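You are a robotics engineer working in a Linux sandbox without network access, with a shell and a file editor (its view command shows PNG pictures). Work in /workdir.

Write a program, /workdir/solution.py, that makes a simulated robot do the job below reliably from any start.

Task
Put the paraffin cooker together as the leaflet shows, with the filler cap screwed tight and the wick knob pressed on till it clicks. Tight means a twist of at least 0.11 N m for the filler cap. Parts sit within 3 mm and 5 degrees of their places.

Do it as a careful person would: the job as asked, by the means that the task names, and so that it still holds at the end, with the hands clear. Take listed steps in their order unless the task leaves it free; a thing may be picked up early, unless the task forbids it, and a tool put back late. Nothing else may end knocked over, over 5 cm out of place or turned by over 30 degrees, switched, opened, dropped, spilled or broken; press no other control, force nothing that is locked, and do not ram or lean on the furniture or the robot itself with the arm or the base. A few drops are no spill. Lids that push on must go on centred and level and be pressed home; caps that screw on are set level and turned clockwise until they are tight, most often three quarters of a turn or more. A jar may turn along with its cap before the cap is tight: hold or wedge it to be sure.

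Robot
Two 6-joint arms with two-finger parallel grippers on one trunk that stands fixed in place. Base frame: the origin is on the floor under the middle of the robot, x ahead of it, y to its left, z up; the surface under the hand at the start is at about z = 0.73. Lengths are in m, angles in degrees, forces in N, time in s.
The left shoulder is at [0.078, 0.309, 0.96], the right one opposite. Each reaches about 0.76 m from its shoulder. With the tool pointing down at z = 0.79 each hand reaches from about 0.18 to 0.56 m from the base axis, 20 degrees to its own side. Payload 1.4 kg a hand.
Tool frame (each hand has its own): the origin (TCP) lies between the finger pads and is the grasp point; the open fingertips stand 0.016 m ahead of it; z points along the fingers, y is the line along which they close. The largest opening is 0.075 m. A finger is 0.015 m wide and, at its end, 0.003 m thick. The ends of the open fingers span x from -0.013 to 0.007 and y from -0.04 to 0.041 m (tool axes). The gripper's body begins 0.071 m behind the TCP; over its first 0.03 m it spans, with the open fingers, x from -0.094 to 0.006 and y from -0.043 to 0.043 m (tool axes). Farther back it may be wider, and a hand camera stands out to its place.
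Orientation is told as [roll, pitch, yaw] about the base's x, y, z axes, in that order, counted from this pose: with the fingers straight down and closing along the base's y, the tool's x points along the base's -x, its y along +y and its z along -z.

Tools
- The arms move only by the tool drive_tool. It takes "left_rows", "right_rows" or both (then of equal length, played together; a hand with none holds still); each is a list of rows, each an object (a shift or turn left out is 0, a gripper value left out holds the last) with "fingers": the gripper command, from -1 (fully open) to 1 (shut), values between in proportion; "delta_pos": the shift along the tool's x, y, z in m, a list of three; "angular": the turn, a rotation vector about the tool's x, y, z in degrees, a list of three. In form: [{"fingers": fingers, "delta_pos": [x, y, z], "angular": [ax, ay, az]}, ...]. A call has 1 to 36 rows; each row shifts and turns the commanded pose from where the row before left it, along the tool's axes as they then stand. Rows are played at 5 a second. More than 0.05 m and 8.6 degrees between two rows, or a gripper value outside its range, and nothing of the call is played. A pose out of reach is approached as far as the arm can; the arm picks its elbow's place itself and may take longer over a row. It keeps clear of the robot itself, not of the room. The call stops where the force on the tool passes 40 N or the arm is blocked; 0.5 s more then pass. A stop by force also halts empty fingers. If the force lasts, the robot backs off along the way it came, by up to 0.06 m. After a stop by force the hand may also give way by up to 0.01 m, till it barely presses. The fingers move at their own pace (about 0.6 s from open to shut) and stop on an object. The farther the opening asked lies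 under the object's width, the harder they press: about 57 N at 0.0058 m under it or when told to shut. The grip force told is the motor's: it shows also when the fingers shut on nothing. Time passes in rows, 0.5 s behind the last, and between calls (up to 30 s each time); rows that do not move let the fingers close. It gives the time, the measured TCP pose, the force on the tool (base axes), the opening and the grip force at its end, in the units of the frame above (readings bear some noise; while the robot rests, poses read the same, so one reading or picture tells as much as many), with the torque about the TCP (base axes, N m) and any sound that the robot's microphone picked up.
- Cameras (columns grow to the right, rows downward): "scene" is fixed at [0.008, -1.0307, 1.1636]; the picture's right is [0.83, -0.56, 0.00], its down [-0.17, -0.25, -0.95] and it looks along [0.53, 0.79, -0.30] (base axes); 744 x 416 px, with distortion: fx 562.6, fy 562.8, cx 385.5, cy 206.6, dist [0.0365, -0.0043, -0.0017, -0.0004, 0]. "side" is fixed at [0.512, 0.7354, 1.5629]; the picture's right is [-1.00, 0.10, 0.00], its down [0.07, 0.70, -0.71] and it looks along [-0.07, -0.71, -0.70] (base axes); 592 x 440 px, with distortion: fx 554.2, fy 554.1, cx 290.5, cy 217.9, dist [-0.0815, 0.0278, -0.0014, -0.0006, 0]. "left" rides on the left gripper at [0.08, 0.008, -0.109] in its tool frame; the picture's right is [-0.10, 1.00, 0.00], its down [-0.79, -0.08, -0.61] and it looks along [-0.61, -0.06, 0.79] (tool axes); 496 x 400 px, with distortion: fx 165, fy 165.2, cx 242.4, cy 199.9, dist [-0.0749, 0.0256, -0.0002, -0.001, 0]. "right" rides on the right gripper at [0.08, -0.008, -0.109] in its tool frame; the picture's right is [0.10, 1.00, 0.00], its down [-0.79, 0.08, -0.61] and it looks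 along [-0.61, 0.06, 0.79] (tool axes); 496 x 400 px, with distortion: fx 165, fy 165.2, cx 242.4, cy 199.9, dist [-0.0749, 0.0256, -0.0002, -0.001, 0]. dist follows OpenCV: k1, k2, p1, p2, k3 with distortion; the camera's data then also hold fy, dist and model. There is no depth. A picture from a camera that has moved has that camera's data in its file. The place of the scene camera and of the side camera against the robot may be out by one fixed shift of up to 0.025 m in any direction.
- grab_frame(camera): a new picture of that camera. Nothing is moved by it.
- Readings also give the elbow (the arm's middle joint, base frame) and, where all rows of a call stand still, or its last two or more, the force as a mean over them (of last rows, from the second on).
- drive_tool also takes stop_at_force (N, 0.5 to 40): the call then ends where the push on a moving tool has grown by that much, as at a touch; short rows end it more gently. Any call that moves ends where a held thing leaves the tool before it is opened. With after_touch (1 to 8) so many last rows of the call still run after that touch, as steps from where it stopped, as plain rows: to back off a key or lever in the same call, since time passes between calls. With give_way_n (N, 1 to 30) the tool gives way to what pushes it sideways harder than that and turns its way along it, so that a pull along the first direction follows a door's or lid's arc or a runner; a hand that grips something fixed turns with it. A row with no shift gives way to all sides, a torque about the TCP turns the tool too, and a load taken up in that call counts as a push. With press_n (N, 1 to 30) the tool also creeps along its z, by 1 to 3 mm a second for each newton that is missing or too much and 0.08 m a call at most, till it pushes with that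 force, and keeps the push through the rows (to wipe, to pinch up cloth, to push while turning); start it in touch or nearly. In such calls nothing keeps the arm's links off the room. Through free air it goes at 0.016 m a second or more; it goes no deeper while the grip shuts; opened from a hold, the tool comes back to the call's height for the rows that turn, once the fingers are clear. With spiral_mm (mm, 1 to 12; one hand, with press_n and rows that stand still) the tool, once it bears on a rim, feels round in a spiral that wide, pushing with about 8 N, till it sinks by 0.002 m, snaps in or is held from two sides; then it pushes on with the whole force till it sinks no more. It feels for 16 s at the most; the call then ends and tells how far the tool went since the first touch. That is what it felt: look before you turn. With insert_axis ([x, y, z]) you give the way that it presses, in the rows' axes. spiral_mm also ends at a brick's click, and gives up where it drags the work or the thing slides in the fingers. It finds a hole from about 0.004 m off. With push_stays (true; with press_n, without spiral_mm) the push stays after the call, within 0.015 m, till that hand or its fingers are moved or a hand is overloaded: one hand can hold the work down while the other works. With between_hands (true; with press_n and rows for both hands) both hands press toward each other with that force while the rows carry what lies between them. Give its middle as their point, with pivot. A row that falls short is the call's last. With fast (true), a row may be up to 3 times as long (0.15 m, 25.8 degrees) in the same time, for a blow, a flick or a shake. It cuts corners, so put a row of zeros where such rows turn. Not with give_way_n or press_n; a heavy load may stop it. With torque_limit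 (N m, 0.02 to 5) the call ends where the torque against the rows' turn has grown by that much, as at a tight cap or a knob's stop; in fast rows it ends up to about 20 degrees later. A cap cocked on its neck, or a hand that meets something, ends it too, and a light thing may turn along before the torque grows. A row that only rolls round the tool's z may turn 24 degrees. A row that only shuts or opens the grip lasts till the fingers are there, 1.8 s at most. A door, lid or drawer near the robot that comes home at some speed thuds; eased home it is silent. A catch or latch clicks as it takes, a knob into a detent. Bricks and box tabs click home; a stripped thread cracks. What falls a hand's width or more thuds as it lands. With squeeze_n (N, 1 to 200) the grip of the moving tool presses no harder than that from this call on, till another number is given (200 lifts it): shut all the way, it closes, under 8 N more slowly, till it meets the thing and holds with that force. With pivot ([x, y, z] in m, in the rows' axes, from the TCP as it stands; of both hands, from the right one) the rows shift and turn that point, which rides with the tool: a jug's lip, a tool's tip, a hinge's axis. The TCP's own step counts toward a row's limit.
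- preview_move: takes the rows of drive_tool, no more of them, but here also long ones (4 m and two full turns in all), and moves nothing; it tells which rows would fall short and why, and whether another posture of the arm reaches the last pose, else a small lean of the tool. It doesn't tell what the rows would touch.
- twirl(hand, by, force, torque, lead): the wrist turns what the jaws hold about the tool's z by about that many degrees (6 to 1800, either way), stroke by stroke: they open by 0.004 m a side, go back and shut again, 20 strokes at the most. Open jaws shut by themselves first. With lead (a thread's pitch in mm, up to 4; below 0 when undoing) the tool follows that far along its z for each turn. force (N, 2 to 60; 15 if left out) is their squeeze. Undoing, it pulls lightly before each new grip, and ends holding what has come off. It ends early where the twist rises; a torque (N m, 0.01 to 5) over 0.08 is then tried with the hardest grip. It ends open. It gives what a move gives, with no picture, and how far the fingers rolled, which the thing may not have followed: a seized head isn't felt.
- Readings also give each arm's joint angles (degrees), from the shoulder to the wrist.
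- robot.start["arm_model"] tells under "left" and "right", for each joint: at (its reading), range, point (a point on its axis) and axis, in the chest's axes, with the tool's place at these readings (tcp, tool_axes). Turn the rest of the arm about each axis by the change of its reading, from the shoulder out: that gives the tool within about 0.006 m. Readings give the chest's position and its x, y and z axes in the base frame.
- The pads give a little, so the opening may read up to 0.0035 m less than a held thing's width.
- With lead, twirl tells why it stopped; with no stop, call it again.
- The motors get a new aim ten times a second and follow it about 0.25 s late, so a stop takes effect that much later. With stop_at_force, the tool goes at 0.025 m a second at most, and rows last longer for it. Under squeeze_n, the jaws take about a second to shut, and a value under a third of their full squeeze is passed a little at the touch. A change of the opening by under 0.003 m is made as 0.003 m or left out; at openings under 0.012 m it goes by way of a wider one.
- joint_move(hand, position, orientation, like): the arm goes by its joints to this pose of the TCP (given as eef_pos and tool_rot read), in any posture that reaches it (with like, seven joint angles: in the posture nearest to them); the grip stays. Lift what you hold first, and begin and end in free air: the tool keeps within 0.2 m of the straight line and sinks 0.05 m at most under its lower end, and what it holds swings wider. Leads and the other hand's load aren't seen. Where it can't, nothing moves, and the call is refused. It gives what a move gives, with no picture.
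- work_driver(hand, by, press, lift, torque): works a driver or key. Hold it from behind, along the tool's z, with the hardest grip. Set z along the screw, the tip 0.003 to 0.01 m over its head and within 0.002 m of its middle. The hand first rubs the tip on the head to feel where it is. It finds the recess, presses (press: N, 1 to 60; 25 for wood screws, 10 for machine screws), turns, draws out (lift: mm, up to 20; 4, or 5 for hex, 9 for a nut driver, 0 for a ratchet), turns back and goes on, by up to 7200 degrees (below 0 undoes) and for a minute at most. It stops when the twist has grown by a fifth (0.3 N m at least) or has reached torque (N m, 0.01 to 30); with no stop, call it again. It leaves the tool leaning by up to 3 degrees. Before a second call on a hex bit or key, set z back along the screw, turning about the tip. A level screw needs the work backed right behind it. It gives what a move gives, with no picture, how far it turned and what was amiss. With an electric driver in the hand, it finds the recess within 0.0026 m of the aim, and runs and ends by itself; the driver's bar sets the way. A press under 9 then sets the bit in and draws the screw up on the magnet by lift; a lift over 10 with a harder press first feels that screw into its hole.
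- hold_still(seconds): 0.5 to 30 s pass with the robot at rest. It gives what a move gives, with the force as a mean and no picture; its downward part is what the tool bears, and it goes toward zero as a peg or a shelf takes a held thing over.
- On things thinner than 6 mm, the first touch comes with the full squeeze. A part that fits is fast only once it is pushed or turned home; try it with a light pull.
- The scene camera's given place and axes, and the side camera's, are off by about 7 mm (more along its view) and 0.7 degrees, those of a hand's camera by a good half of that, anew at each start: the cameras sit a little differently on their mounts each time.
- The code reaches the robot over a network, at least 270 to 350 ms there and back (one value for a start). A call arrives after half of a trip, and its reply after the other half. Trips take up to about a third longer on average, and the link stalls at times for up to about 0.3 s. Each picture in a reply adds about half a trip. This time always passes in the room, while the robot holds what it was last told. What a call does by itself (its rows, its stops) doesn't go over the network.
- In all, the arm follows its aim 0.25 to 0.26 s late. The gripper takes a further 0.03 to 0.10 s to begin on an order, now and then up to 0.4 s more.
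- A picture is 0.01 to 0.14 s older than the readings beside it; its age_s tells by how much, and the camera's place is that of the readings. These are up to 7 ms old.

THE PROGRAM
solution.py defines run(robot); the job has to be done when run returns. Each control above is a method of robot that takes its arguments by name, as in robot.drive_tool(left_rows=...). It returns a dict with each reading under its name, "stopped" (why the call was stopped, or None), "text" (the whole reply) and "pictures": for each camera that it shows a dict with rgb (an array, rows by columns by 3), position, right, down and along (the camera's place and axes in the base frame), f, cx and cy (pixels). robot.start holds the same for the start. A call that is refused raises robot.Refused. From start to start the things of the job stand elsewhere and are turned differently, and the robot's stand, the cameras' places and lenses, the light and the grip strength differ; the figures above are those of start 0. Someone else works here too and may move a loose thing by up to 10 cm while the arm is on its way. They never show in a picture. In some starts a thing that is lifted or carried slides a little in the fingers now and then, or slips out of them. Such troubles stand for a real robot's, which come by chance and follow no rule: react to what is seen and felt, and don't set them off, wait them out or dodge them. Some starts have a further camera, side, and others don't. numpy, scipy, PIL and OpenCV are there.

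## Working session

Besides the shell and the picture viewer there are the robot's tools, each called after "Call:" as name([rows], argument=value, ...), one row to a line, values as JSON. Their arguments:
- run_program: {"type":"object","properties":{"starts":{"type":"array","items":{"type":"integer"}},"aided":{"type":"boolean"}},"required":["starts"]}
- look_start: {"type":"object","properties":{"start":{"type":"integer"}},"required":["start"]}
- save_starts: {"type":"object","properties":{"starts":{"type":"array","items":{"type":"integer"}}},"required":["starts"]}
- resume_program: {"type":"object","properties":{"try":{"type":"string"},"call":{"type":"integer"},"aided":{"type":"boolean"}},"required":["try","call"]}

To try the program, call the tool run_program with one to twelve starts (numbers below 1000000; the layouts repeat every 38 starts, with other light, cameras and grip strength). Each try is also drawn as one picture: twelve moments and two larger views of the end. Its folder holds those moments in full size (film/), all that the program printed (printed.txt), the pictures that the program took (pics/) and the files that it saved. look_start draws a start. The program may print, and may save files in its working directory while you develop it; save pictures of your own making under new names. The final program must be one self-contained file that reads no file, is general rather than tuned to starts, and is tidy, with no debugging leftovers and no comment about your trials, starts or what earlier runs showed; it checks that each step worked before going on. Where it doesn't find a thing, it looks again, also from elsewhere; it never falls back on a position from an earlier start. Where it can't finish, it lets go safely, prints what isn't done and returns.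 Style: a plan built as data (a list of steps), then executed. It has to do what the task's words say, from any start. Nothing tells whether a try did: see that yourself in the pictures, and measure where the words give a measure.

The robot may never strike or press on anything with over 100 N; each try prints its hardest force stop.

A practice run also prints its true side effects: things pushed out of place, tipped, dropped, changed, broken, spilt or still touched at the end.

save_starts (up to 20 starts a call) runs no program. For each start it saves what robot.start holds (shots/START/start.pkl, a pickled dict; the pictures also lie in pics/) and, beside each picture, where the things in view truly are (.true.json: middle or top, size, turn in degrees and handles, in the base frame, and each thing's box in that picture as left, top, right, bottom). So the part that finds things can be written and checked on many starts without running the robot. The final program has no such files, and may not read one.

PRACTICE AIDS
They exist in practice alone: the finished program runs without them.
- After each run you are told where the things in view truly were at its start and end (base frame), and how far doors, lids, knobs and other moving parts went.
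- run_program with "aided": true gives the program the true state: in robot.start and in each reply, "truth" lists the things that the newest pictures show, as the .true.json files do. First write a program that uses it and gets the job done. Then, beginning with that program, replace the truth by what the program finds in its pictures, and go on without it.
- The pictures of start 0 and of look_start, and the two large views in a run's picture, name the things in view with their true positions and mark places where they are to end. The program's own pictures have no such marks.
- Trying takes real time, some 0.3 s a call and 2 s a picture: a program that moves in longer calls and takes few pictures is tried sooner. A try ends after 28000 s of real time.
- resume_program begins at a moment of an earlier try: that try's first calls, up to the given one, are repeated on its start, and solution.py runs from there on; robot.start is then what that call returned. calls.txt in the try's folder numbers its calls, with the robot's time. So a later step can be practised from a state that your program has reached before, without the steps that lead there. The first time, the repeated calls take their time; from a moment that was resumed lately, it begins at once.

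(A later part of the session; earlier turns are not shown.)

```bash
cd /workdir; cat src/parts.py src/arm.py
```

```text
# --------------------------------------------------------------------------- the parts

class Grip:
    """A way to hold a part; lengths in mm.

    The fingers, `width` apart, reach down to `tip` over the part's foot. They pinch at `ahead` and
    `aside` of its axis, seen along the hand's heading, and stand off by `gap` while they are open.
    """

    def __init__(self, width, tip, gap=9, ahead=0, aside=0, square=False):
        self.width, self.tip = width * MM, tip * MM
        self.opening = min((width + 2 * gap) * MM, WIDEST)
        self.offset = np.array([ahead, aside, 0]) * MM
        self.square = square
        self.release = max(width + 8, 13) * MM

    def holds(self, opening):
        return max(self.width - 0.005, 0.001) < opening < self.width + 0.003

    def tool(self, foot, yaw, lean):
        """The tool's frame for this grip on an upright part."""
        R = attitude(yaw, lean)
        corners = np.array([(FINGER_FRONT, 0, 16), (FINGER[0, 1], 0, 16)]) * MM
        height = self.tip - ((corners - PINCH) @ R[2]).min()
        return frame(foot + rot_z(yaw) @ self.offset + height * UP - R @ PINCH, R)


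class Kind:
    """What one sort of thing looks like, what room it takes and how it is held.

    `spots` are points (x, y, z, tint) of a telling colour. `bulk` lists upright rings (x, y, inner
    radius, outer radius, foot, top) and `slabs` boxes (least corner, greatest corner), all in mm.
    `keyed` things repeat only every quarter turn.
    """

    def __init__(self, radius, height, solids, spots=(), bulk=None, slabs=(), grips=(), keyed=False):
        self.radius, self.height = radius * MM, height * MM
        self.solids, self.grips, self.keyed = solids, grips, keyed
        self.spots = np.reshape(spots, (-1, 4)) * [MM, MM, MM, 1]
        self.middle = UP * self.height / 2
        self.solid = not slabs
        self.size = np.hypot(self.radius, self.height / 2) * 1.05
        rings = [(0, 0, 0, radius, 0, height)] if bulk is None else bulk
        rows = [(x, y, (z0 + z1) / 2, (r1 - r0) / 2 if r0 else r1, 1e4, (z1 - z0) / 2, (r1 + r0) / 2 if r0 else 0)
                for x, y, r0, r1, z0, z1 in rings]
        rows += [(*np.add(low, high) / 2, *np.subtract(high, low) / 2, -1) for low, high in slabs]
        self.bulk = np.array(rows, float) * MM
        self.core = self.bulk[:, :3] + np.maximum(self.bulk[:, 6:], 0) * [1, 0, 0]
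        self.balls = MM * np.array([spot for z in np.linspace(0, height, 2 + int(height / 40))
                                    for spot in ring(radius, z, 0, int(np.clip(radius / 2.5, 6, 28)))])


def ring(radius, height, value, count=6, at=(0, 0)):
    return [(at[0] + radius * np.cos(a), at[1] + radius * np.sin(a), height, value)
            for a in np.arange(count) * 2 * np.pi / count]


def tube(inner, outer, height):
    return Lathe([(inner, 0), (outer, 0), (outer, height), (inner, height), (inner, 0)], '.Scc.')


def puck(radius, height, tint):
    return Lathe([(0, 0), (radius, 0), (radius, height), (0, height)], '.Ss.', tint)


def rod(at=(0, 0), foot=0):
    return Lathe(np.add([(0, 0), (4, 0), (6, 2), (6, 123), (4, 125), (0, 125)], (0, foot)), '.sS.s.', ANY, at)


NECK, SPINDLE = (0, 76.9), (-76.9, 0)
SOCKETS = [(56.55 * x, 56.55 * y) for x in (1, -1) for y in (1, -1)]
IN_SOCKET = (80, 75, 49.5)
RACK_HOLES, RACK_FLOOR = [(x, 0) for x in (-67.5, -22.5, 22.5, 67.5)], 6

GREEN_RING = Kind(99, 50, [], ring(80, 38, GREEN, 16))
BARE_TANK = Kind(99, 86, [
    Lathe([(0, 0), (88, 0), (95.8, 6), (99.2, 22), (97.3, 41.6), (92.7, 51.4), (50, 53), (50, 64.5)],
          '..ssss..', GREEN),
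    Lathe([(50, 64.5), (54.8, 64.5), (54.8, 74.8), (52, 74.8), (52, 68), (26.5, 68), (26.5, 73.5), (23.6, 73.5),
           (23.6, 52), (17.9, 52), (17.9, 72.2), (13.2, 72.2), (13.2, 82.7), (0, 82.7)], '..c....c..c.s.')])
TANK = Kind(99, 86, [
    *BARE_TANK.solids,
    Lathe([(12.4, 50), (12.4, 78.4), (9.4, 78.4), (9.4, 50)], '|cc.', ANY, NECK),
    Lathe([(6.6, 50), (6.6, 70.3), (2.2, 70.3), (2.2, 86), (0, 86)], '|c|s.', ANY, SPINDLE),
    *(Lathe([(9.6, 50), (9.6, 75), (6.3, 75), (6.3, 50)], '|cc.', ANY, at) for at in SOCKETS)],
    spots=ring(8, 66, BRASS, 6, NECK) + ring(3, 62, BRASS, 3, SPINDLE),
    bulk=[(0, 0, 0, 99, 0, 53), (0, 0, 0, 55, 0, 75), (0, 0, 0, 14, 0, 83), (*NECK, 0, 12.5, 0, 79),
          (*SPINDLE, 0, 6.6, 0, 86), *((*at, 0, 9.6, 0, 75) for at in SOCKETS)], keyed=True)
STRAINER = Kind(12, 32, [Lathe([(0, 0), (8.2, 0), (8.2, 22), (11.9, 22), (11.9, 32), (6.5, 32), (6.5, 3), (0, 3)],
                               '.S.Scc..')], ring(9, 31, LIGHT), grips=[Grip(24, 22.5)])
KNOB = Kind(15, 19, [puck(15, 19, ANY)], ring(9, 15, DARK), grips=[Grip(30, 4)])
CAP = Kind(17, 23, [puck(17, 23, RED)], ring(11, 19, RED), grips=[Grip(34, 5)])
CARRIER = Kind(22.6, 38, [Lathe([(18.2, 0), (22.6, 0), (22.6, 23), (22.6, 38), (18.2, 38), (18.2, 0)], '.SCcc.')],
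               ring(20.4, 37, LIGHT), grips=[Grip(45, 27)])
INNER_TUBE = Kind(18, 85, [tube(14.6, 17.8, 85)], ring(12, 70, DARK), grips=[Grip(36, 50)])
OUTER_TUBE = Kind(30, 84, [tube(26.8, 29.9, 84)], ring(24, 70, DARK), grips=[Grip(60, 52)])
JACKET = Kind(50, 94, [tube(47.5, 49.6, 94)], bulk=[(0, 0, 47, 50, 0, 94)],
              grips=[Grip(3, 72, gap=6, aside=y) for y in (-48.5, 48.5)])
SPREADER = Kind(24, 27, [Lathe([(0, 0), (13, 0), (13, 10.4), (23.5, 10.4), (23.5, 12.4), (5.9, 12.4), (5.9, 26.5),
                                (0, 26.5)], '...ss|c.')], ring(16, 12, BRASS),
                bulk=[(0, 0, 0, 24, 0, 12.5), (0, 0, 0, 6, 0, 27)], grips=[Grip(12, 15)])
LEG = Kind(6, 125, [rod()], grips=[Grip(12, 98)])
TOP = Kind(99, 28, [Lathe([(55.7, 11.6), (98.5, 11.6), (98.5, 28.5), (96, 28.5), (96, 15), (55.7, 15), (55.7, 11.6)],
                          'sSs..s.', GREEN)], ring(77, 15, GREEN, 12),
           bulk=[(0, 0, 55, 99, 0, 15), (0, 0, 95, 99, 0, 28)],
           grips=[Grip(44, 4, aside=y) for y in (-77, 77)], keyed=True)
TOP_SOCKETS = Kind(90, 12, [Lathe([(0, 0), (9.6, 0), (9.6, 11.6)], '.S.', GREEN, at) for at in SOCKETS])
POT_STAND = Kind(92.5, 30, [Lathe([(84.5, 0), (92.5, 0), (92.5, 7), (84.5, 7), (84.5, 0)], 'ssss.', DARK),
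                            *(box((38, -2, 7), (92, 2, 30), k * np.pi / 2, DARK) for k in range(4))],
                 ring(88.5, 4, DARK, 12), bulk=[(0, 0, 84, 92.5, 0, 7)],
                 slabs=[((38, -2, 0), (92, 2, 30)), ((-92, -2, 0), (-38, 2, 30)),
                        ((-2, 38, 0), (2, 92, 30)), ((-2, -92, 0), (2, -38, 30))],
                 grips=[Grip(4, 8, ahead=x, square=True) for x in (-55, 50)], keyed=True)
RACK = Kind(92, 28, [box((-89, -17, 0), (89, 17, 28))], bulk=[], slabs=[((-90, -18, 0), (90, 18, 29))], keyed=True)
FULL_RACK = Kind(92, 131, [*RACK.solids, *(rod(at, RACK_FLOOR) for at in RACK_HOLES)], keyed=True)
PACK = Kind(80, 36, [box((-75, -27.5, 0), (75, 27.5, 36))], [(x, y, 34, BRASS) for x in (-60, 0, 60) for y in (-21, 21)],
            bulk=[], slabs=[((-77, -29, 0), (77, 29, 38))], keyed=True)
LEAFLET = Kind(225, 262, [Block([(x + dx, y, z) for dx in (0, 2) for y in (-210, 210) for x, z in ((-74, 4), (74, 261))],
                                [(0, 1), (0, 2), (1, 3), (2, 3)], LIGHT)],
               [(x, y, z, LIGHT) for x, z in ((-69, 13), (-30, 80), (69, 252)) for y in (-200, 200)], bulk=[],
               slabs=[((-76 + 19 * k, -212, 0), (110, 212, 37 + 33 * k)) for k in range(8)], keyed=True)
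ROBOT_STAND = Kind(1, 1, [], bulk=[(60, y, 0, 68, 0, 270) for y in (-300, 300)],
                   slabs=[((-120, -480, 0), (163, 480, 152))])


# --------------------------------------------------------------------------- the arms

UPPER, FORE, LINK, NOSE, OFFSET, BEND = 0.264, 0.2523, 0.074, 0.1664, 0.044, 13.76 * DEG
DOWN = np.diag([-1.0, 1.0, -1.0])
LOWEST = np.array([-140, -80, 22, -85, -84, -113]) * DEG
HIGHEST = np.array([140, 115, 170, 85, 84, 113]) * DEG


def attitude(yaw, lean):
    """The tool's axes, fingers closing on a level line and leaning away from the camera."""
    return rot_z(yaw) @ rot_y(-lean) @ DOWN


class Arm:
    """Kinematics of one arm, and its errors as the tracker has estimated them.

    `errors` holds the joints' offsets (6), the base's shift and turn (6), the give of four joints
    under their load (4), the camera's seat (6) and what is left over in the present pose (6).
    """

    SPREAD = np.r_[np.array([1.5, 1.2, 1.2, 2.5, 2.0, 1.5]) * DEG, 0.013, 0.006, 0.003,
                   np.array([0.7, 1.0, 1.2]) * DEG, np.array([0.1, 0.2, 0.5, 0.3]) * DEG,
                   0.0025, 0.003, 0.006, np.full(3, 0.4 * DEG), np.full(3, 0.0006), np.full(3, 0.2 * DEG)]
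    SEAT, REST = slice(16, 22), slice(22, 28)

    def __init__(self, name):
        self.name = name
        self.side = 1 if name == 'left' else -1
        self.base = np.array([0.06, 0.3 * self.side, 0.96])
        self.errors = np.zeros(28)
        self.errors[12:16] = np.array([0.03, 0.12, 0.5, 0.3]) * DEG
        self.slots = self.mount = self.reading = self.seen_at = None
        self.opening = 0.075

    def chain(self, q):
        """The tool's frame and the places of shoulder, elbow and the two wrist joints."""
        A = rot_z(q[0])
        joints = [self.base + 0.02 * A[:, 0]]
        for a, length in ((q[1], UPPER), (q[1] + q[2] - BEND, FORE), (q[1] + q[2] + q[3], LINK)):
            joints.append(joints[-1] + length * (np.sin(a) * A[:, 0] + np.cos(a) * UP))
        R = A @ rot_y(q[1] + q[2] + q[3] - np.pi) @ rot_x(q[4]) @ DOWN @ rot_z(q[5])
        return frame(joints[-1] + NOSE * R[:, 2] + OFFSET * R[:, 0], R), np.array(joints)

    def solve(self, T):
        """Joint angles for a tool frame, and their least room to a limit (below 0: out of reach)."""
        R = T[:3, :3]
        w = T[:3, 3] - NOSE * R[:, 2] - OFFSET * R[:, 0] - self.base
        bearing = np.arctan2(w[1], w[0])
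        local = rot_z(-bearing) @ R
        sway = np.arcsin(np.clip(local[1, 2], -1, 1))
        pitch = np.arctan2(local[0, 2], local[2, 2]) % (2 * np.pi)
        M = (rot_y(pitch - np.pi) @ rot_x(sway) @ DOWN).T @ local
        r, z = np.hypot(w[0], w[1]) - 0.02 - LINK * np.sin(pitch), w[2] - LINK * np.cos(pitch)
        cosine = (r * r + z * z - UPPER ** 2 - FORE ** 2) / (2 * UPPER * FORE)
        fold = np.arccos(np.clip(cosine, -1, 1))
        lift = np.arctan2(r, z) - np.arctan2(FORE * np.sin(fold), UPPER + FORE * np.cos(fold))
        q = np.array([bearing, lift, fold + BEND, pitch - lift - fold - BEND, sway, np.arctan2(M[1, 0], M[0, 0])])
        return q, self.room(q) - max(abs(cosine) - 1, 0) * 10

    @staticmethod
    def room(q):
        """The least angle to a joint's limit; near full stretch the elbow's counts for less."""
        return min(((q - LOWEST) * [1, 1, 0.3, 1, 1, 1]).min(), (HIGHEST - q).min())

    def footing(self, errors):
        return frame(self.base) @ nudge(errors[6:12]) @ frame(-self.base)

    def actual(self, reading, errors=None):
        """Where the tool truly is when it reads so."""
        e = self.errors if errors is None else errors
        q = self.solve(reading)[0]
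        tool, joints = self.chain(q)
        centres = np.r_[(joints[:-1] + joints[1:]) / 2, [joints[3], apply(tool, (-0.04, 0, -0.09))]]
        weights = -9.81 * np.array([1.5, 1.0, 0.45, 0.4, 0.7])[:, None] * UP
        across = rot_z(q[0])[:, 1]
        axes = (across, across, across, rot_z(q[0]) @ rot_y(q[1] + q[2] + q[3] - np.pi)[:, 0])
        load = np.array([np.cross(centres[j:] - joints[j], weights[j:]).sum(0) @ axes[j] for j in range(4)])
        bent = q + e[:6] + np.r_[0, e[12:16] * (load - [8.0, 5.0, 0.4, 0.0]), 0]
        return self.footing(e) @ self.chain(bent)[0] @ inverse(tool) @ reading @ nudge(e[self.REST])

    def reading_for(self, T):
        """What the tool has to read in order to be truly at T."""
        reading = T
        for _ in range(3):
            reading = reading @ inverse(self.actual(reading)) @ T
        return reading

    def posture(self, T):
        """Roughly the joint readings that put the tool truly at T, and their room to the limits."""
        q, room = self.solve(inverse(self.footing(self.errors)) @ T)
        q = q - self.errors[:6]
        return q, room if room < -5 * DEG else min(self.room(q), room + 5 * DEG)

    def balls(self, q, load):
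        """Balls that fill the forearm and `load` (given in the tool frame) at these joint readings."""
        tool, joints = self.chain(q + self.errors[:6])
        links = [joints[1], (joints[1] + joints[2]) / 2, joints[2], joints[3]]
        places = apply(self.footing(self.errors), np.r_[apply(tool, load[:, :3]), links])
        return np.c_[places, np.r_[load[:, 3], np.full(4, 0.045)]]

    @property
    def tool(self):
        return self.actual(self.reading)

    @property
    def eye(self):
        """The camera's frame in the tool's."""
        return self.mount @ nudge(self.errors[self.SEAT])
```

```bash
cd /workdir; cat src/track.py
```

```text
# --------------------------------------------------------------------------- tracking

def adjoint(T):
    R, (x, y, z) = T[:3, :3], T[:3, 3]
    return np.block([[R, np.array([[0, -z, y], [z, 0, -x], [-y, x, 0]]) @ R], [np.zeros((3, 3)), R]])


def twist(T):
    return np.r_[T[:3, 3], vector_of(T[:3, :3])]


def spread_of(sideways, upward, tilt, turn):
    """Standard deviations of a pose, from mm and degrees."""
    return np.array([sideways * MM, sideways * MM, upward * MM, tilt * DEG, tilt * DEG, turn * DEG])


class Thing:
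    """A rigid thing; its pose is told in its parent: an arm's tool, another thing, or the base."""

    def __init__(self, name, kind):
        self.name, self.kind = name, kind
        self.parent = self.pose = self.slots = None
        self.lost = True

    def lose(self):
        """From now on the pose only tells where the thing was last."""
        self.parent, self.pose, self.lost = None, self.world, True

    @property
    def world(self):
        if self.parent is None:
            return self.pose
        return (self.parent.tool if isinstance(self.parent, Arm) else self.parent.world) @ self.pose

    @property
    def place(self):
        return self.world[:3, 3]


class Shot:
    """A hand camera's picture with the readings that go with it."""

    def __init__(self, arm, data):
        self.arm, self.picture = arm, Picture(data)
        if arm.mount is None:
            arm.mount = inverse(arm.reading) @ self.picture.told
        self.reading = arm.reading = self.picture.told @ inverse(arm.mount)
        self.blocks = hand_blocks(arm.opening)

    @property
    def camera(self):
        return self.arm.actual(self.reading) @ self.arm.eye

    def blocked(self, X, grow=0.003):
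        """Which points (camera frame) are out of the picture or behind the gripper."""
        out = ~self.picture.inside(self.picture.project(X), 5) | (X[:, 2] < 0.42 * np.linalg.norm(X, axis=1))
        eye = self.arm.eye
        points = apply(eye, X)
        near = np.flatnonzero(~out & (points[:, 0] - eye[0, 3] < -0.45 * (points[:, 2] - eye[2, 3])))
        for block in self.blocks if len(near) else ():
            out[near] |= block.first_hit(points[near], eye[:3, 3] - points[near], grow) < 1
        return out


class Fit:
    """How a shape's edges sit in one picture: a correction to its pose, and how well they agree."""

    def __init__(self, shift, information=None, pull=None, quality=0.0, count=0):
        self.shift, self.information, self.pull = shift, information, pull
        self.quality, self.count = quality, count


def edge_offsets(picture, uv, normal, tint, width):
    """How far along its normal each edge point finds its edge, and how surely."""
    reach = max(2, round(2.5 * width))
    offsets = np.arange(-reach, reach + 0.01, 0.5)
    strength = picture.contrast(uv, normal, tint, offsets)
    a, b, c = strength[:, :-2], strength[:, 1:-1], strength[:, 2:]
    peak = np.where((b > a) & (b >= c) & (b > 5), b, 0)
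    place = offsets[1:-1] + np.clip(0.25 * (a - c) / np.minimum(a - 2 * b + c, -1e-6), -0.3, 0.3)
    weight = peak / (peak + 15) * np.exp(-place ** 2 / (2 * width ** 2)) * peak / (peak.max(1, keepdims=True) + 1e-6)
    total = weight.sum(1)
    return (weight * place).sum(1) / (total + 1e-9), total / (total + 0.25)


def fit_edges(picture, pose, points_for, prior, middle):
    """Moves a pose (camera frame) onto the picture's edges, as far as its covariance allows."""
    def in_picture(E, T):
        X = apply(T, E[:, :3])
        uv, normal = picture.across(X, E[:, 3:6] @ T[:3, :3].T, E[:, 6:9] @ T[:3, :3].T)
        return X, uv, normal

    def motion(P, T):
        ways = np.concatenate([np.tile(np.eye(3), (len(P), 1, 1)), np.cross(np.eye(3)[None], P[:, None])], 1)
        X = apply(T, P)
        return (picture.project(X[:, None] + 1e-5 * ways @ T[:3, :3].T) - picture.project(X)[:, None]) / 1e-5

    shift = np.zeros(6)
    E = points_for(pose)
    if len(E) < 10:
        return Fit(shift, count=len(E))
    G = motion(np.array([middle]), pose)[0].T
    wander = G @ prior @ G.T
    sigma = np.sqrt(np.linalg.eigvalsh(wander)[1])
    left = prior
    if sigma > 0.9:
        steps = np.arange(-1, 1.01, 1 / np.clip(np.ceil(3.5 * sigma), 4, 24)) * min(3.5 * sigma, 36)
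        moves = np.stack(np.meshgrid(steps, steps), -1).reshape(-1, 2)
        some = E[::len(E) // 120 + 1]
        _, uv, normal = in_picture(some, pose)
        at = uv + moves[:, None]
        strength = edge_strength(picture.sample(at - 1.3 * normal) - picture.sample(at + 1.3 * normal),
                                 some[None, :, 9].astype(int))
        cost = (moves @ np.linalg.inv(wander + np.eye(2)) * moves).sum(1)
        gain = prior @ G.T @ np.linalg.inv(wander + 0.05 * np.eye(2))
        shift = gain @ moves[np.argmax((strength / (np.abs(strength) + 25)).mean(1) - 0.006 * cost)]
        left = prior - gain @ G @ prior
    ways = motion(E[:, :3], pose)
    width = np.clip(np.sqrt(np.einsum('nik,ij,njk->n', ways, left, ways).mean()), 1.3, 4.0)
    stiffness = np.linalg.inv(prior)
    widths = np.r_[np.geomspace(width, 0.8, int(4 + 2 * width)), 0.8, 0.8]
    for i, width in enumerate(widths):
        T = pose @ nudge(shift)
        if i % 4 == 0:
            E = points_for(T)
            if len(E) < 10:
                return Fit(shift, count=len(E))
        _, uv, normal = in_picture(E, T)
        offset, weight = edge_offsets(picture, uv, normal, E[:, 9].astype(int), width)
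        # Blur swells or shrinks an outline as a whole, so that is fitted along with the pose.
        J = np.c_[(motion(E[:, :3], T) * normal[:, None]).sum(-1), np.ones(len(E))]
        H, g = J.T @ (J * weight[:, None]), J.T @ (weight * offset)
        swell = H[6, 6] + 1 / 0.15 ** 2
        information = H[:6, :6] - np.outer(H[:6, 6], H[:6, 6]) / swell
        pull = g[:6] - H[:6, 6] * g[6] / swell + information @ shift
        shift = np.linalg.solve(information + stiffness, pull)
    return Fit(shift, information, pull, weight.mean(), len(E))


class Tracker:
    """A Kalman filter over the arms' errors and the poses of the things."""

    def __init__(self, arms, things):
        self.arms, self.things = arms, things
        used = 0
        for item in [*arms, *things]:
            size = 28 if isinstance(item, Arm) else 6
            item.slots = slice(used, used + size)
            used += size
        self.cov = np.zeros((used, used))
        for arm in arms:
            self.reset(arm.slots, Arm.SPREAD)

    def reset(self, slots, spread):
        self.cov[slots, :] = 0
        self.cov[:, slots] = 0
        self.cov[slots, slots] = np.diag(spread ** 2)

    def state(self):
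        return (self.cov.copy(), [arm.errors.copy() for arm in self.arms],
                [(thing.parent, thing.pose, thing.lost) for thing in self.things])

    def restore(self, state):
        self.cov = state[0].copy()
        for arm, errors in zip(self.arms, state[1]):
            arm.errors = errors.copy()
        for thing, known in zip(self.things, state[2]):
            thing.parent, thing.pose, thing.lost = known

    def put(self, thing, parent, pose, spread):
        thing.parent, thing.pose, thing.lost = parent, pose, False
        self.reset(thing.slots, spread)

    def loosen(self, thing, spread, about=(0, 0, 0)):
        A = adjoint(frame(about))
        self.cov[thing.slots, thing.slots] += A @ np.diag(spread ** 2) @ A.T

    def turn(self, thing, by):
        """Turns a thing's frame about its axis, keeping what is known about where it stands."""
        thing.pose, A = turned(thing.pose, by), np.eye(len(self.cov))
        A[thing.slots, thing.slots] = adjoint(frame(R=rot_z(-by)))
        self.cov = A @ self.cov @ A.T

    def known(self):
        return [thing for thing in self.things if not thing.lost]

    def arrive(self, arm, reading):
        """Forgets the arm's leftover error, the more the farther it has moved."""
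        if arm.seen_at is not None:
            moved = twist(inverse(arm.seen_at) @ reading)
            keep = np.exp(-np.linalg.norm(moved[:3]) / 0.12 - np.linalg.norm(moved[3:]) / 0.4) * 0.97
            rest = slice(arm.slots.stop - 6, arm.slots.stop)
            arm.errors[Arm.REST] *= keep
            self.cov[rest, :] *= keep
            self.cov[:, rest] *= keep
            self.cov[rest, rest] += np.diag(Arm.SPREAD[Arm.REST] ** 2) * (1 - keep ** 2)
        arm.seen_at = reading

    def sensitivity(self, item, reading=None):
        """How the state moves a tool or a thing, in its own frame."""
        J = np.zeros((6, len(self.cov)))
        if isinstance(item, Arm):
            reading = item.reading if reading is None else reading
            back = inverse(item.actual(reading))
            for k in range(16):
                errors = item.errors.copy()
                errors[k] += 1e-5
                J[:, item.slots.start + k] = twist(back @ item.actual(reading, errors)) / 1e-5
            J[:, item.slots.stop - 6:item.slots.stop] = np.eye(6)
            return J
        if item.parent is not None:
            J += adjoint(inverse(item.pose)) @ self.sensitivity(item.parent)
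        J[:, item.slots] += np.eye(6)
        return J

    def correct(self, J, information, pull):
        """Takes in a measurement of J @ state, given by its information and information * value."""
        PJ = self.cov @ J.T
        gain = PJ @ np.linalg.inv(np.eye(len(J)) + information @ J @ PJ)
        step = gain @ pull
        self.cov = self.cov - gain @ information @ PJ.T
        self.cov = (self.cov + self.cov.T) / 2
        for arm in self.arms:
            arm.errors = arm.errors + step[arm.slots]
        for thing in self.known():
            thing.pose = thing.pose @ nudge(step[thing.slots])

    def reparent(self, thing, parent):
        """Leaves a thing where it is but lets it go with another parent from now on."""
        world, J = thing.world, self.sensitivity(thing)
        thing.parent, thing.pose = parent, np.eye(4)
        thing.pose = inverse(thing.world) @ world
        if parent is not None:
            J -= adjoint(inverse(thing.pose)) @ self.sensitivity(parent)
        A = np.eye(len(self.cov))
        A[thing.slots] = J
        self.cov = A @ self.cov @ A.T

    def covered(self, camera, X, but):
        """Which points (camera frame) lie behind other things."""
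        out = np.zeros(len(X), bool)
        for other in self.known():
            if other is not but:
                T = inverse(other.world) @ camera
                points, eye = apply(T, X), T[:3, 3]
                run = eye - points
                t = np.clip(((other.kind.middle - points) * run).sum(1) / (run * run).sum(1), 0, 1)
                near = np.linalg.norm(points + t[:, None] * run - other.kind.middle, axis=1) < other.kind.size
                if near.any():
                    out[near] |= hidden(other.kind.solids, points[near] + 0.003 * run[near], eye)
        return out

    def points_in_view(self, shot, thing, pose, camera):
        eye = inverse(pose)[:3, 3]
        E = edge_points(thing.kind.solids, eye, 2.5 * np.linalg.norm(eye - thing.kind.middle) / shot.picture.focal[0])
        E = E[~shot.blocked(apply(pose, E[:, :3]), 0.001 if thing.parent is shot.arm else 0.003)]
        return E[~self.covered(camera, apply(pose, E[:, :3] + 0.4 * MM * E[:, 6:9]), thing)]

    def measure(self, shot, thing, slack=None):
        """Fits a thing to a picture without changing the state."""
        arm, camera = shot.arm, shot.camera
        pose = inverse(camera) @ thing.world
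        seen = adjoint(inverse(arm.eye)) @ self.sensitivity(arm, shot.reading)
        seen[:, arm.slots.start + 16:arm.slots.start + 22] += np.eye(6)
        J = self.sensitivity(thing) - adjoint(inverse(pose)) @ seen
        A = adjoint(frame(thing.kind.middle))
        floor = A @ np.diag(spread_of(0.12, 0.2, 0.15, 0.15) ** 2) @ A.T
        prior = J @ self.cov @ J.T + floor + (0 if slack is None else A @ np.diag(slack ** 2) @ A.T)
        fit = fit_edges(shot.picture, pose, lambda T: self.points_in_view(shot, thing, T, camera),
                        prior, thing.kind.middle)
        fit.J, fit.floor = J, floor
        fit.surprise = np.sqrt(fit.shift @ np.linalg.solve(prior, fit.shift))
        return fit

    def accept(self, fit):
        blunt = np.linalg.inv(np.eye(6) + fit.information @ fit.floor)
        self.correct(fit.J, blunt @ fit.information, blunt @ fit.pull)

    def constrain(self, thing, rows, values, spreads):
        """Takes in that `rows` of a small change to the thing's pose have these values."""
        J = np.zeros((len(rows), len(self.cov)))
        J[:, thing.slots] = rows
        self.correct(J, np.diag(1 / np.square(spreads)), np.divide(values, np.square(spreads)))

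    def seat_camera(self, shot):
        """Learns how the camera sits on the hand from the outline of the open fingers."""
        arm, E = shot.arm, finger_edges()
        J = np.zeros((6, len(self.cov)))
        J[:, arm.slots.start + 16:arm.slots.start + 22] = -adjoint(arm.eye)
        floor = np.diag(spread_of(0.5, 0.7, 0.3, 0.3) ** 2)
        fit = fit_edges(shot.picture, inverse(arm.eye), lambda T: E, J @ self.cov @ J.T + floor, np.zeros(3))
        fit.J, fit.floor = J, floor
        if fit.quality > 0.5:
            self.accept(fit)
        return fit.quality > 0.5
```

```bash
cd /workdir; cat src/motion.py src/find.py
```

```text
# --------------------------------------------------------------------------- moving

class Trouble(Exception):
    """A step did not go as it should."""


class Room:
    """What is in a hand's way: shapes with their frames, and balls that fill the other arm."""

    def __init__(self, placed, other=None):
        back = np.array([inverse(T) for T, kind in placed for _ in kind.bulk])
        bulk = np.concatenate([kind.bulk for _, kind in placed])
        self.turn, self.shift = back[:, :3, :3], (back[:, :3, 3] - bulk[:, :3])[..., None]
        self.half, self.ring = bulk[:, 3:6, None], bulk[:, 6:]
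        self.other = other

    def clearance(self, balls, table=True):
        P = self.turn @ balls[:, :3].T + self.shift
        P[:, 0] = np.where(self.ring >= 0, np.hypot(P[:, 0], P[:, 1]) - self.ring, P[:, 0])
        d = np.abs(P) - self.half
        gaps = np.sqrt((np.maximum(d, 0) ** 2).sum(1)) + np.minimum(d.max(1), 0)
        gaps = gaps.min(0)
        if table:
            gaps = np.minimum(gaps, balls[:, 2] - TABLE + 0.006)
        if self.other is not None:
            gaps = np.minimum(gaps, (cdist(balls[:, :3], self.other[:, :3]) - self.other[:, 3]).min(1) - 0.03)
        return (gaps - balls[:, 3]).min()


def between(A, B, t):
    return frame(A[:3, 3] + t * (B[:3, 3] - A[:3, 3]), A[:3, :3] @ rot_of(t * vector_of(A[:3, :3].T @ B[:3, :3])))


def span(A, B):
    """The shift and the turn from one frame to another."""
    step = twist(inverse(A) @ B)
    return np.linalg.norm(step[:3]), np.linalg.norm(step[3:])


def rising(T, by):
    return T, shifted(T, by * UP)


def eased(count):
    t = np.arange(1, count + 1) / count
    return t * t * (3 - 2 * t)


class Hand(Arm):
    """An arm that can be moved. `command` is the pose that its motors are believed to aim at."""

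    def __init__(self, robot, name):
        super().__init__(name)
        self.robot, self.heard = robot, ''
        self.held = self.grip = None
        self.note(robot.start)
        self.command, self.trust = self.reading, 1
        self.first_shot = Shot(self, robot.start['pictures'][name])

    def note(self, reply):
        roll, pitch, yaw = np.array(reply[self.name + '_tool_rot']) * DEG
        self.reading = frame(reply[self.name + '_eef_pos'], rot_z(yaw) @ rot_y(pitch) @ rot_x(roll) @ DOWN)
        self.opening = reply[self.name + '_opening']
        self.force = np.array(reply.get(self.name + '_mean force', reply[self.name + '_ft_force']))
        self.moment = np.array(reply[self.name + '_moment'])

    def shoot(self):
        return Shot(self, self.robot.grab_frame(camera=self.name)['pictures'][self.name])

    @property
    def lag(self):
        """How far the tool is held back from its command; about 2 N push it back by 1 mm."""
        return self.reading[:3, 3] - self.command[:3, 3]

    @property
    def load(self):
        """Balls that fill the hand and what it holds, in the tool frame."""
        balls = hand_balls(self.opening)
        if self.held is not None:
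            part = self.held.kind.balls
            balls = np.r_[balls, np.c_[apply(self.held.pose, part[:, :3]), part[:, 3]]]
        return balls

    @property
    def joints(self):
        return self.solve(self.command)[0]

    @property
    def rest_joints(self):
        """A posture out of the other arm's way."""
        return self.solve(frame(self.base + (0.2, 0.17 * self.side, 0.04), attitude(0.5 * self.side, 20 * DEG)))[0]

    def play(self, poses, opening=None, **options):
        """Commands the poses one by one; tells whether it got through them all."""
        for first in range(0, len(poses), 36):
            chain = [self.command, *poses[first:first + 36]]
            steps = [twist(inverse(a) @ b) for a, b in zip(chain, chain[1:])]
            rows = [{'delta_pos': s[:3].tolist(), 'angular': (s[3:] / DEG).tolist()} for s in steps]
            if opening is not None:
                rows[0]['fingers'] = float(np.clip(1 - 2 * opening / WIDEST, -1, 1))
            reply = self.robot.drive_tool(**{self.name + '_rows': rows}, **options)
            self.note(reply)
            self.heard += reply['text']
            self.command = chain[-1]
            cut_short = bool(reply['stopped']) or 'out of reach' in reply['text']
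            if cut_short or 'press_n' in options:
                self.command, self.trust = self.reading, 0
            if self.held is not None and opening is None and not self.grip.holds(self.opening):
                part, self.held = self.held, None
                part.lose()
                raise Trouble(f'the {part.name} slipped out of the fingers')
            if cut_short:
                return False
        return True

    def rest(self):
        """In free air the tool stands at its command, so the belief about that is corrected."""
        if np.linalg.norm(self.lag) > 0.003:
            self.trust = 0
        self.command = between(self.command, self.reading, 1 / (self.trust + 1))
        self.trust = min(self.trust + 1, 5)

    def jaws(self, opening, **options):
        self.play([self.command] * 4, opening, **options)

    def slide(self, goal, step=0.012, **options):
        """Takes the command along a straight line."""
        shift, turn = span(self.command, goal)
        count = int(1.5 * max(shift / step, turn / (5 * DEG))) + 1
        return self.play([between(self.command, goal, t) for t in eased(count)], **options)

    def glide(self, T, step=0.012, **options):
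        """Takes the tool along a straight line through free air, till it is truly at T."""
        goal = self.reading_for(T)
        done = self.slide(goal, step, **options)
        if done:
            self.rest()
            if span(self.reading, goal)[0] > 0.0025:
                done = self.slide(goal, step, **options)
        return done

    def lower(self, T):
        """Glides down to T with care; a stop that only the joints' friction caused is gone past."""
        for _ in range(3):
            before = self.reading[2, 3]
            if self.glide(T, stop_at_force=12):
                return self.lag[2] < 0.0025
            if self.reading[2, 3] > before - 0.001:
                break
        return False

    def touch_down(self, T, force=10):
        """Goes toward T till the tool or its load bears on something."""
        goal = self.reading_for(T)
        for _ in range(3):
            before = self.reading[2, 3]
            if self.slide(goal, 0.003, stop_at_force=force) or self.reading[2, 3] > before - 0.001:
                break
            if self.reading[2, 3] < goal[2, 3] + 0.0075:
                break

    def feel_round(self):
        self.play([self.command] * 4, press_n=9, spiral_mm=4, insert_axis=(-self.tool[2, :3]).tolist())

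    def sweep(self, postures):
        """Goes through these joint readings, halting at each."""
        poses, q = [], self.joints
        for goal in postures:
            count = 2
            while True:
                leg = [self.chain(q + t * (goal - q))[0] for t in np.r_[0, eased(count)]]
                worst = max(max(shift / 0.04, turn / (8 * DEG)) for shift, turn in map(span, leg, leg[1:]))
                if worst < 1:
                    break
                count = int(count * worst) + 1
            poses, q = poses + leg[1:] + leg[-1:], goal
        done = self.play(poses[:-1])
        if done:
            self.rest()
        return done

    def raised(self, T, height):
        """A posture with the tool lifted to this height; it leans or draws back if it has to."""
        p, R = T[:3, 3], T[:3, :3]
        outward = unit((p - self.base) * [1, 1, 0])
        for back, lean in ((0, 0), (0, 10), (0.03, 0), (0.03, 10), (0.03, 20), (0.07, 20), (0.12, 30)):
            q, room = self.posture(frame(np.r_[p[:2], max(height, p[2])] - back * outward,
                                         rot_of(np.cross(outward, UP) * lean * DEG) @ R))
            if room > 1 * DEG:
                return q
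        return None

    def leeway(self, room, route, load):
        """By how much a route keeps clearer of the room than it has to."""
        ends = [self.balls(q, load) for q in (route[0], route[-1])]
        allowed = [min(room.clearance(balls) - 0.003, 0.02) for balls in ends]
        least = np.inf
        for a, b in zip(route, route[1:]):
            count = int(np.abs(self.balls(a, load) - self.balls(b, load)).max() / 0.012) + 2
            for t in np.arange(1, count + 1) / count:
                balls = self.balls(a + t * (b - a), load)
                need = min(0.025, *(gap + 0.2 * np.abs(balls - end).max() for gap, end in zip(allowed, ends)))
                least = min(least, room.clearance(balls) - need)
                if least < -0.012:
                    return least
        return least

    def route(self, room, start, goal, load):
        """The postures of a low way between two postures that keeps clear of the room."""
        A, B = (self.footing(self.errors) @ self.chain(q + self.errors[:6])[0] for q in (start, goal))
        home = self.posture(frame(self.base + (0.3, 0, 0.09), attitude(0, 40 * DEG)))[0]
        routes = [[]]
        for height in np.arange(min(A[2, 3], B[2, 3]) + 0.03, 1.13, 0.03):
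            up, down = self.raised(A, height), self.raised(B, height)
            if up is not None and down is not None:
                routes.append([up] * bool(height > A[2, 3]) + [down] * bool(height > B[2, 3]))
        routes += [[*way[:1], home, *way[-1:]] for way in routes[::-2]]
        best, most = None, -0.012
        for way in routes:
            leeway = self.leeway(room, [start, *way, goal], load)
            if leeway > most:
                best, most = [*way, goal], leeway
            if leeway >= 0:
                break
        if best is None:
            raise Trouble(f'the {self.name} hand finds no clear way')
        return best

    def travel(self, room, goal):
        """Goes round what is in the room to these joint readings."""
        if not self.sweep(self.route(room, self.joints, goal, self.load)):
            if span(self.reading, self.chain(goal)[0])[0] > 0.008:
                raise Trouble(f'the {self.name} hand was stopped on its way')

    def joints_for(self, T):
        q, reach = self.solve(self.reading_for(T))
        if reach < -2 * DEG:
            raise Trouble(f'the {self.name} hand does not reach that far')
        return q

    def strain(self, room, poses, load, margin=2.0):
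        """How awkward these poses are; infinite if they lack `margin` in degrees to a limit or mm to the room."""
        postures = []
        for T in poses:
            postures.append(self.posture(T))
            if postures[-1][1] < margin * DEG:
                return np.inf
        reach = min(r for _, r in postures) / DEG
        gap = min(room.clearance(self.balls(q, load)) for q, _ in postures) / MM
        if gap < margin:
            return np.inf
        q = postures[0][0]
        return 8 / max(reach, 0.5) + 10 / np.clip(gap, 0.5, 25) + 0.3 * q[4] ** 2 + 0.15 * q[5] ** 2


# --------------------------------------------------------------------------- finding

def ramp(value, low, high):
    return np.clip((value - low) / (high - low), 0, 1)


class Clues:
    """What a picture tells a search: the direction of its edges, its colours and what is in the way."""

    def __init__(self, shot, things):
        self.shot, self.camera = shot, shot.camera
        image = shot.picture.smooth
        du, dv = (cv2.Sobel(image, -1, *order, scale=1 / 8) for order in ((1, 0), (0, 1)))
        power = (du * du + dv * dv).sum(-1) + 60
        doubled = np.dstack([(du * du - dv * dv).sum(-1) / power, 2 * (du * dv).sum(-1) / power])
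        self.edges = np.dstack([cv2.GaussianBlur(doubled, (0, 0), 0.6), self.depth(things)])
        r, g, b = np.moveaxis(image + 10, -1, 0)
        total = r + g + b
        red, yellow, bright = (r - g) / total, (r + g - 2 * b) / 2 / total, total / 3
        grey = ramp(yellow, 0.085, 0.04) * ramp(np.abs(red), 0.1, 0.05)
        self.colours = {GREEN: ramp((g - np.maximum(r, b)) / total, 0.02, 0.08), RED: ramp(red, 0.15, 0.27),
                        DARK: np.maximum(ramp(bright, 100, 55), grey * ramp(bright, 170, 120)) * ramp(red, -0.15, -0.05),
                        LIGHT: grey * ramp(bright, 80, 140), BRASS: ramp(yellow, 0.11, 0.22) * ramp(red, 0.3, 0.2)}

    def depth(self, things):
        """For each pixel, how far away the gripper or a known thing blocks the view."""
        picture = self.shot.picture
        depth = np.full(picture.rgb.shape[:2], 9, np.float32)
        back = inverse(self.camera)
        covers = [(apply(inverse(self.shot.arm.eye), block.corners), 0) for block in self.shot.blocks]
        covers += [(apply(back @ thing.world, thing.kind.balls[:, :3]), np.linalg.norm(apply(back, thing.place)))
                   for thing in things if thing.kind.solid]
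        for X, far in sorted(covers, key=lambda cover: -cover[1]):
            X = X[X[:, 2] > 0.25 * np.linalg.norm(X, axis=1)]
            if len(X) > 2:
                hull = cv2.convexHull(picture.project(X).astype(np.int32))
                cv2.fillConvexPoly(depth, hull, far)
                cv2.polylines(depth, [hull], True, far, 3 if far else 7)
        depth[:2] = depth[-2:] = depth[:, :2] = depth[:, -2:] = 0
        return depth

    def evidence(self, kind, poses):
        """Sums over the edges and over the spots of a shape at places near each other.

        The rows are: agreement of the edges, their share in view, and the same for the spots.
        """
        picture, sums = self.shot.picture, np.zeros((4, len(poses)), np.float32)
        back = inverse(self.camera)
        mean = frame(poses[:, :3, 3].mean(0), poses[0, :3, :3])
        T = back @ mean
        centre = apply(T, kind.middle)
        far = np.linalg.norm(centre)
        if far > 0.62 + kind.radius or centre[2] < 0.4 * far or not picture.inside(picture.project(centre), -40):
            return sums
        moves = ((poses[:, :3, 3] - mean[:3, 3]) @ back[:3, :3].T).astype(np.float32)[:, None]

        def seen(points):
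            X = apply(T, points).astype(np.float32) + moves
            uv = picture.project(X)
            values = sample(self.edges, uv)
            return uv, values, (values[..., 2] ** 2 > (X * X).sum(-1)) & (X[..., 2] > 0.05)

        E = edge_points(kind.solids, inverse(T)[:3, 3], kind.size / 8)
        E = E[np.linspace(0, len(E) - 1, min(len(E), 48)).astype(int)]
        if len(E):
            n = picture.across(apply(T, E[:, :3]), E[:, 3:6] @ T[:3, :3].T, E[:, 6:9] @ T[:3, :3].T)[1]
            _, values, visible = seen(E[:, :3])
            agreement = values[..., 0] * (n[:, 0] ** 2 - n[:, 1] ** 2) + values[..., 1] * 2 * n[:, 0] * n[:, 1]
            sums[:2] = (agreement * visible).mean(1), visible.mean(1)
        if len(kind.spots):
            uv, _, visible = seen(kind.spots[:, :3])
            colour = sample(self.colours[kind.spots[0, 3]][..., None], uv)[..., 0]
            sums[2:] = (colour * visible).mean(1), visible.mean(1)
        return sums * min(1, (0.3 / far) ** 2)


def scores(clues, kind, poses):
    """How well the pictures speak for a shape at each of these places."""
    edge, edge_share, colour, colour_share = sum(c.evidence(kind, poses) for c in clues)
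    if not kind.solids:
        return colour / (colour_share + 0.3)
    return edge / (edge_share + 0.3) * (0.25 + 0.75 * colour / (colour_share + 0.05) if len(kind.spots) else 1)


def likely_places(clues, kind, area, step, attitudes=(frame(TABLE * UP),)):
    """The best place in each tile of the table within (x0, x1, y0, y1), with its score, the best first."""
    side = step * int(np.ceil(0.08 / step))
    offsets = np.stack(np.meshgrid(*[np.arange(0, side - 1e-6, step)] * 2), -1).reshape(-1, 2)
    found = []
    for x in np.arange(area[0], area[1], side):
        for y in np.arange(area[2], area[3], side):
            for T in attitudes:
                poses = np.tile(T, (len(offsets), 1, 1))
                poses[:, :2, 3] += offsets + (x, y)
                values = scores(clues, kind, poses)
                found.append((values.max(), poses[values.argmax()]))
    found.sort(key=lambda entry: -entry[0])
    places = [apply(T, kind.middle) for _, T in found]
    return [entry for i, entry in enumerate(found[:40])
            if all(np.linalg.norm(places[i] - other) > 0.02 for other in places[:i])]
```

```bash
cd /workdir; cat src/scene.py
```

```text
# --------------------------------------------------------------------------- the scene

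# Places of the tool from which the table is seen: x, y, heading and lean (degrees).
VIEWS = {'left': [(0.27, 0.40, 15, 12), (0.42, 0.32, 40, 22), (0.35, 0.30, -55, 30), (0.50, 0.20, -30, 28),
                  (0.28, 0.18, -5, 28), (0.36, 0.05, -55, 20), (0.33, 0.00, 25, 18)],
         'right': [(0.25, -0.50, 0, 20), (0.36, -0.48, 30, 33), (0.45, -0.35, -15, 30), (0.33, -0.30, -10, 10),
                   (0.42, -0.28, 45, 15), (0.45, -0.02, 25, 25), (0.30, -0.08, -15, 18)]}
VIEW_HEIGHTS = (0.96, 1.0)
OTHER_VIEWS = [(0.06, 0.05, -20), (-0.03, -0.06, 20)]
WORKTOP = (0.13, 0.85, -0.72, 0.56)
FOUND = 0.27
ON_TABLE, NUDGED, SLID = spread_of(4, 0.1, 0.05, 2), spread_of(4, 0.1, 0.1, 3), spread_of(3, 4, 4, 2)


class Moved(Trouble):
    """A thing has to be looked for."""


def on_table(x, y, turn=0.0):
    return frame((x, y, TABLE), rot_z(turn))


def around(place, reach):
    return place[0] - reach, place[0] + reach, place[1] - reach, place[1] + reach


class Scene:
    """What is known about the things on the table, and how more is found out."""

    def __init__(self, robot, parts):
        self.hands = [Hand(robot, 'left'), Hand(robot, 'right')]
        self.parts = parts
        self.legs = [part for part in parts if part.kind is LEG]
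        self.top = next(part for part in parts if part.kind is TOP)
        self.tank, self.rack = Thing('tank', TANK), Thing('leg rack', RACK)
        self.others = [Thing('candle pack', PACK), Thing('leaflet', LEAFLET), Thing('second leaflet', LEAFLET)]
        self.tracker = Tracker(self.hands, [self.tank, self.rack, *parts, *self.others])
        self.trusted, self.table = set(), None
        for hand in self.hands:
            self.tracker.seat_camera(hand.first_shot)

    def other(self, hand):
        return self.hands[hand is self.hands[0]]

    def placed(self, *but):
        return [(t.world, t.kind) for t in self.tracker.known() if t not in but and not isinstance(t.parent, Hand)]

    def room(self, hand, *but, parked=False):
        """What is in this hand's way, with the other hand where it is or else parked."""
        other = self.other(hand)
        stand = hand.footing(hand.errors) @ frame(TABLE * UP)
        return Room([*self.placed(*but), (stand, ROBOT_STAND)],
                    other.balls(other.rest_joints if parked else other.joints, other.load))

    def go(self, hand, T):
        hand.travel(self.room(hand), hand.joints_for(T))

    def park(self, hand):
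        if span(hand.command, hand.chain(hand.rest_joints)[0])[0] > 0.02:
            hand.travel(self.room(hand), hand.rest_joints)

    # ----- following known things

    def shoot(self, hand):
        shot = hand.shoot()
        self.tracker.arrive(hand, shot.reading)
        return shot

    def follow(self, shot, thing, least=0.35, slack=None):
        """Takes in where a picture shows a thing, which may have shifted by about `slack`."""
        fit = self.tracker.measure(shot, thing)
        if slack is not None:
            loose = self.tracker.measure(shot, thing, slack)
            if loose.count >= 15 and loose.quality > max(fit.quality + 0.08, 0.45):
                self.tracker.loosen(thing, slack, thing.kind.middle)
                fit = loose
        fit.good = fit.count >= 15 and fit.quality > least and fit.surprise < 5
        if fit.good:
            self.tracker.accept(fit)
        return fit

    def look(self, hand, *wanted):
        """Takes a picture; the wanted things have to be about where they are thought to be."""
        shot, gone = self.shoot(hand), []
        for thing in wanted:
            fit = self.follow(shot, thing, slack=SLID if thing is hand.held else NUDGED)
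            if not fit.good and fit.count >= 15 and thing is not hand.held:
                gone.append(thing)
        for thing in (self.tank, *self.parts):
            if thing not in wanted and not thing.lost and thing.parent is None:
                if np.linalg.norm(thing.place - shot.camera[:3, 3]) < 0.36:
                    fit = self.follow(shot, thing, 0.45)
                    if fit.count >= 25 and fit.quality < 0.2 and thing not in self.trusted:
                        gone.append(thing)
        for thing in gone:
            (self.rack if thing.parent is self.rack else thing).lose()
        if gone:
            raise Moved(f'the {gone[0].name} is not where it was')
        return shot

    def settle(self, shots, *things):
        """Fits things to many pictures, the clearest fits first; gives how many were good."""
        left = [(shot, thing) for shot in shots for thing in things]
        left = [(s, t) for s, t in left if np.linalg.norm(t.place - s.camera[:3, 3]) < 0.42 + 1.5 * t.kind.radius]
        left.sort(key=lambda pair: np.linalg.norm(pair[1].place - pair[0].camera[:3, 3]))
        count = len(left)
        for least in (0.62, 0.55, 0.48, 0.4):
            for shot, thing in list(left):
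                self.tracker.arrive(shot.arm, shot.reading)
                if self.follow(shot, thing, least).good:
                    left.remove((shot, thing))
        return count - len(left)

    # ----- finding things

    def views(self, offset=(0, 0, 0)):
        """The views that a free hand can take, shifted by x, y and a turn in degrees."""
        found = []
        for hand in self.hands:
            room = self.room(hand, parked=True)
            for x, y, yaw, lean in VIEWS[hand.name] if hand.held is None else ():
                for z in VIEW_HEIGHTS:
                    T = frame((x + offset[0], y + offset[1], z), attitude((yaw + offset[2]) * DEG, lean * DEG))
                    q, reach = hand.posture(T)
                    if reach > 0 and room.clearance(hand.balls(q, hand.load)) > 0.015:
                        found.append((hand, T))
                        break
        return found

    def survey(self, views):
        shots = []
        for hand, T in views:
            self.park(self.other(hand))
            if hand.opening < WIDEST - 0.005:
                hand.jaws(WIDEST)
            self.go(hand, T)
            shots.append(self.shoot(hand))
        return shots

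    def find_tank(self, shots):
        """Finds the two big green things, and from them how the arms and their cameras are off."""
        places = [T for _, T in likely_places([Clues(shot, []) for shot in shots], GREEN_RING, WORKTOP, 0.01)]
        first = places[0]
        second = next((T for T in places if span(first, T)[0] > 0.17), None)
        if second is None:
            return False
        self.tank.kind, before = BARE_TANK, self.tracker.state()

        def agreement(pair):
            qualities = []
            for thing, T in zip((self.tank, self.top), pair):
                self.tracker.put(thing, None, T, spread_of(12, 0.1, 0.05, 0.1))
            for thing in (self.tank, self.top):
                fits = [self.tracker.measure(shot, thing) for shot in shots]
                qualities += sorted([fit.quality for fit in fits if fit.count > 60] + [0] * 4)[-4:]
            return np.mean(qualities)

        agreement(max([(first, second), (second, first)], key=agreement))
        good = self.settle(shots, self.tank, self.top)
        self.tank.kind = TANK
        self.find_heading(self.tank, TANK, shots, 360)
        if good > 8 and self.settle(shots, self.tank) > 3:
            return True
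        self.tracker.restore(before)
        return False

    def find_heading(self, thing, kind, shots, period):
        """Turns a thing about its axis to where the pictures show its details."""
        clues, turns = [Clues(shot, []) for shot in shots], np.arange(-period / 2, period / 2, 2) * DEG
        values = [scores(clues, kind, turned(thing.world, turn)[None])[0] for turn in turns]
        self.tracker.turn(thing, turns[np.argmax(values)])
        self.tracker.loosen(thing, spread_of(0, 0, 0, 2))
        return max(values)

    def find(self, thing, shots, area=WORKTOP, turns=(0,)):
        """Searches pictures for a thing that stands on the table."""
        kind = {RACK: FULL_RACK, TANK: BARE_TANK}.get(thing.kind, thing.kind)
        known = [t for t in self.tracker.known() if t.parent is not thing and not isinstance(t.parent, Hand)]
        clues, room = [Clues(shot, known) for shot in shots], Room([(t.world, t.kind) for t in known])
        step = np.clip(kind.radius / 8, 0.003, 0.005)
        for value, T in likely_places(clues, kind, area, step, [on_table(0, 0, turn * DEG) for turn in turns]):
            if value > FOUND and room.clearance(np.c_[apply(T, kind.core), np.zeros(len(kind.core))]) > 0:
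                self.tracker.put(thing, None, T, ON_TABLE)
                break
        else:
            return False
        if thing.kind in (TANK, POT_STAND):
            self.find_heading(thing, thing.kind, shots, 360 if thing is self.tank else 90)
        if thing is self.rack:
            for leg, at in zip(self.legs, RACK_HOLES):
                if leg.pose is None:
                    self.tracker.put(leg, thing, frame(np.r_[at, RACK_FLOOR] * MM), spread_of(0.4, 0.2, 0.5, 0.1))
            self.settle(shots, *(leg for leg in self.legs if leg.parent is thing))
        if thing not in self.others:
            self.settle(shots, thing)
        return True

    def look_for(self, thing):
        """Looks for a thing near where it was last, then all over the table from other places."""
        turns = range(-80, 91, 10) if thing is self.rack else (0,)
        if thing.pose is not None:
            last = np.r_[thing.place[:2], TABLE]

            def clearness(view):
                X = apply(inverse(view[1] @ view[0].eye), last + np.array(ring(0.08, 0, 0, 8))[:, :3])
                return (~view[0].first_shot.blocked(X) / (X * X).sum(1)).sum()

            views = sorted(self.views(), key=clearness)[-3:]
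            shots = self.survey(sorted(views, key=lambda view: view[0].side))
            if self.find(thing, shots, around(last, 0.16), turns):
                if np.linalg.norm(thing.place - last) < 0.005:
                    self.trusted.add(thing)
                return
        for offset in OTHER_VIEWS:
            if self.find(thing, self.survey(self.views(offset)), WORKTOP, turns):
                return
        raise Trouble(f'the {thing.name} is not to be found')

    def take_stock(self):
        """Finds everything on the table."""
        shots = []
        for offset in [(0, 0, 0), *OTHER_VIEWS]:
            shots += self.survey(self.views(offset))
            if self.find_tank(shots):
                break
        else:
            raise Trouble('the tank is not to be found')
        pack, *leaflets = self.others
        for leaflet in leaflets:
            self.find(leaflet, shots, (0.5, 1.0, -0.4, 1.0))
        loose = [part for part in self.parts if part.kind not in (TOP, LEG)]
        for thing in [self.rack, pack, *sorted(loose, key=lambda part: -part.kind.radius)]:
            self.find(thing, shots)
        self.find_lost()
        self.table = ConvexHull([thing.place[:2] for thing in (self.tank, *self.parts)]).equations

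    def find_lost(self):
        for thing in (self.tank, self.rack, *self.parts):
            if thing.lost:
                self.look_for(thing)
```

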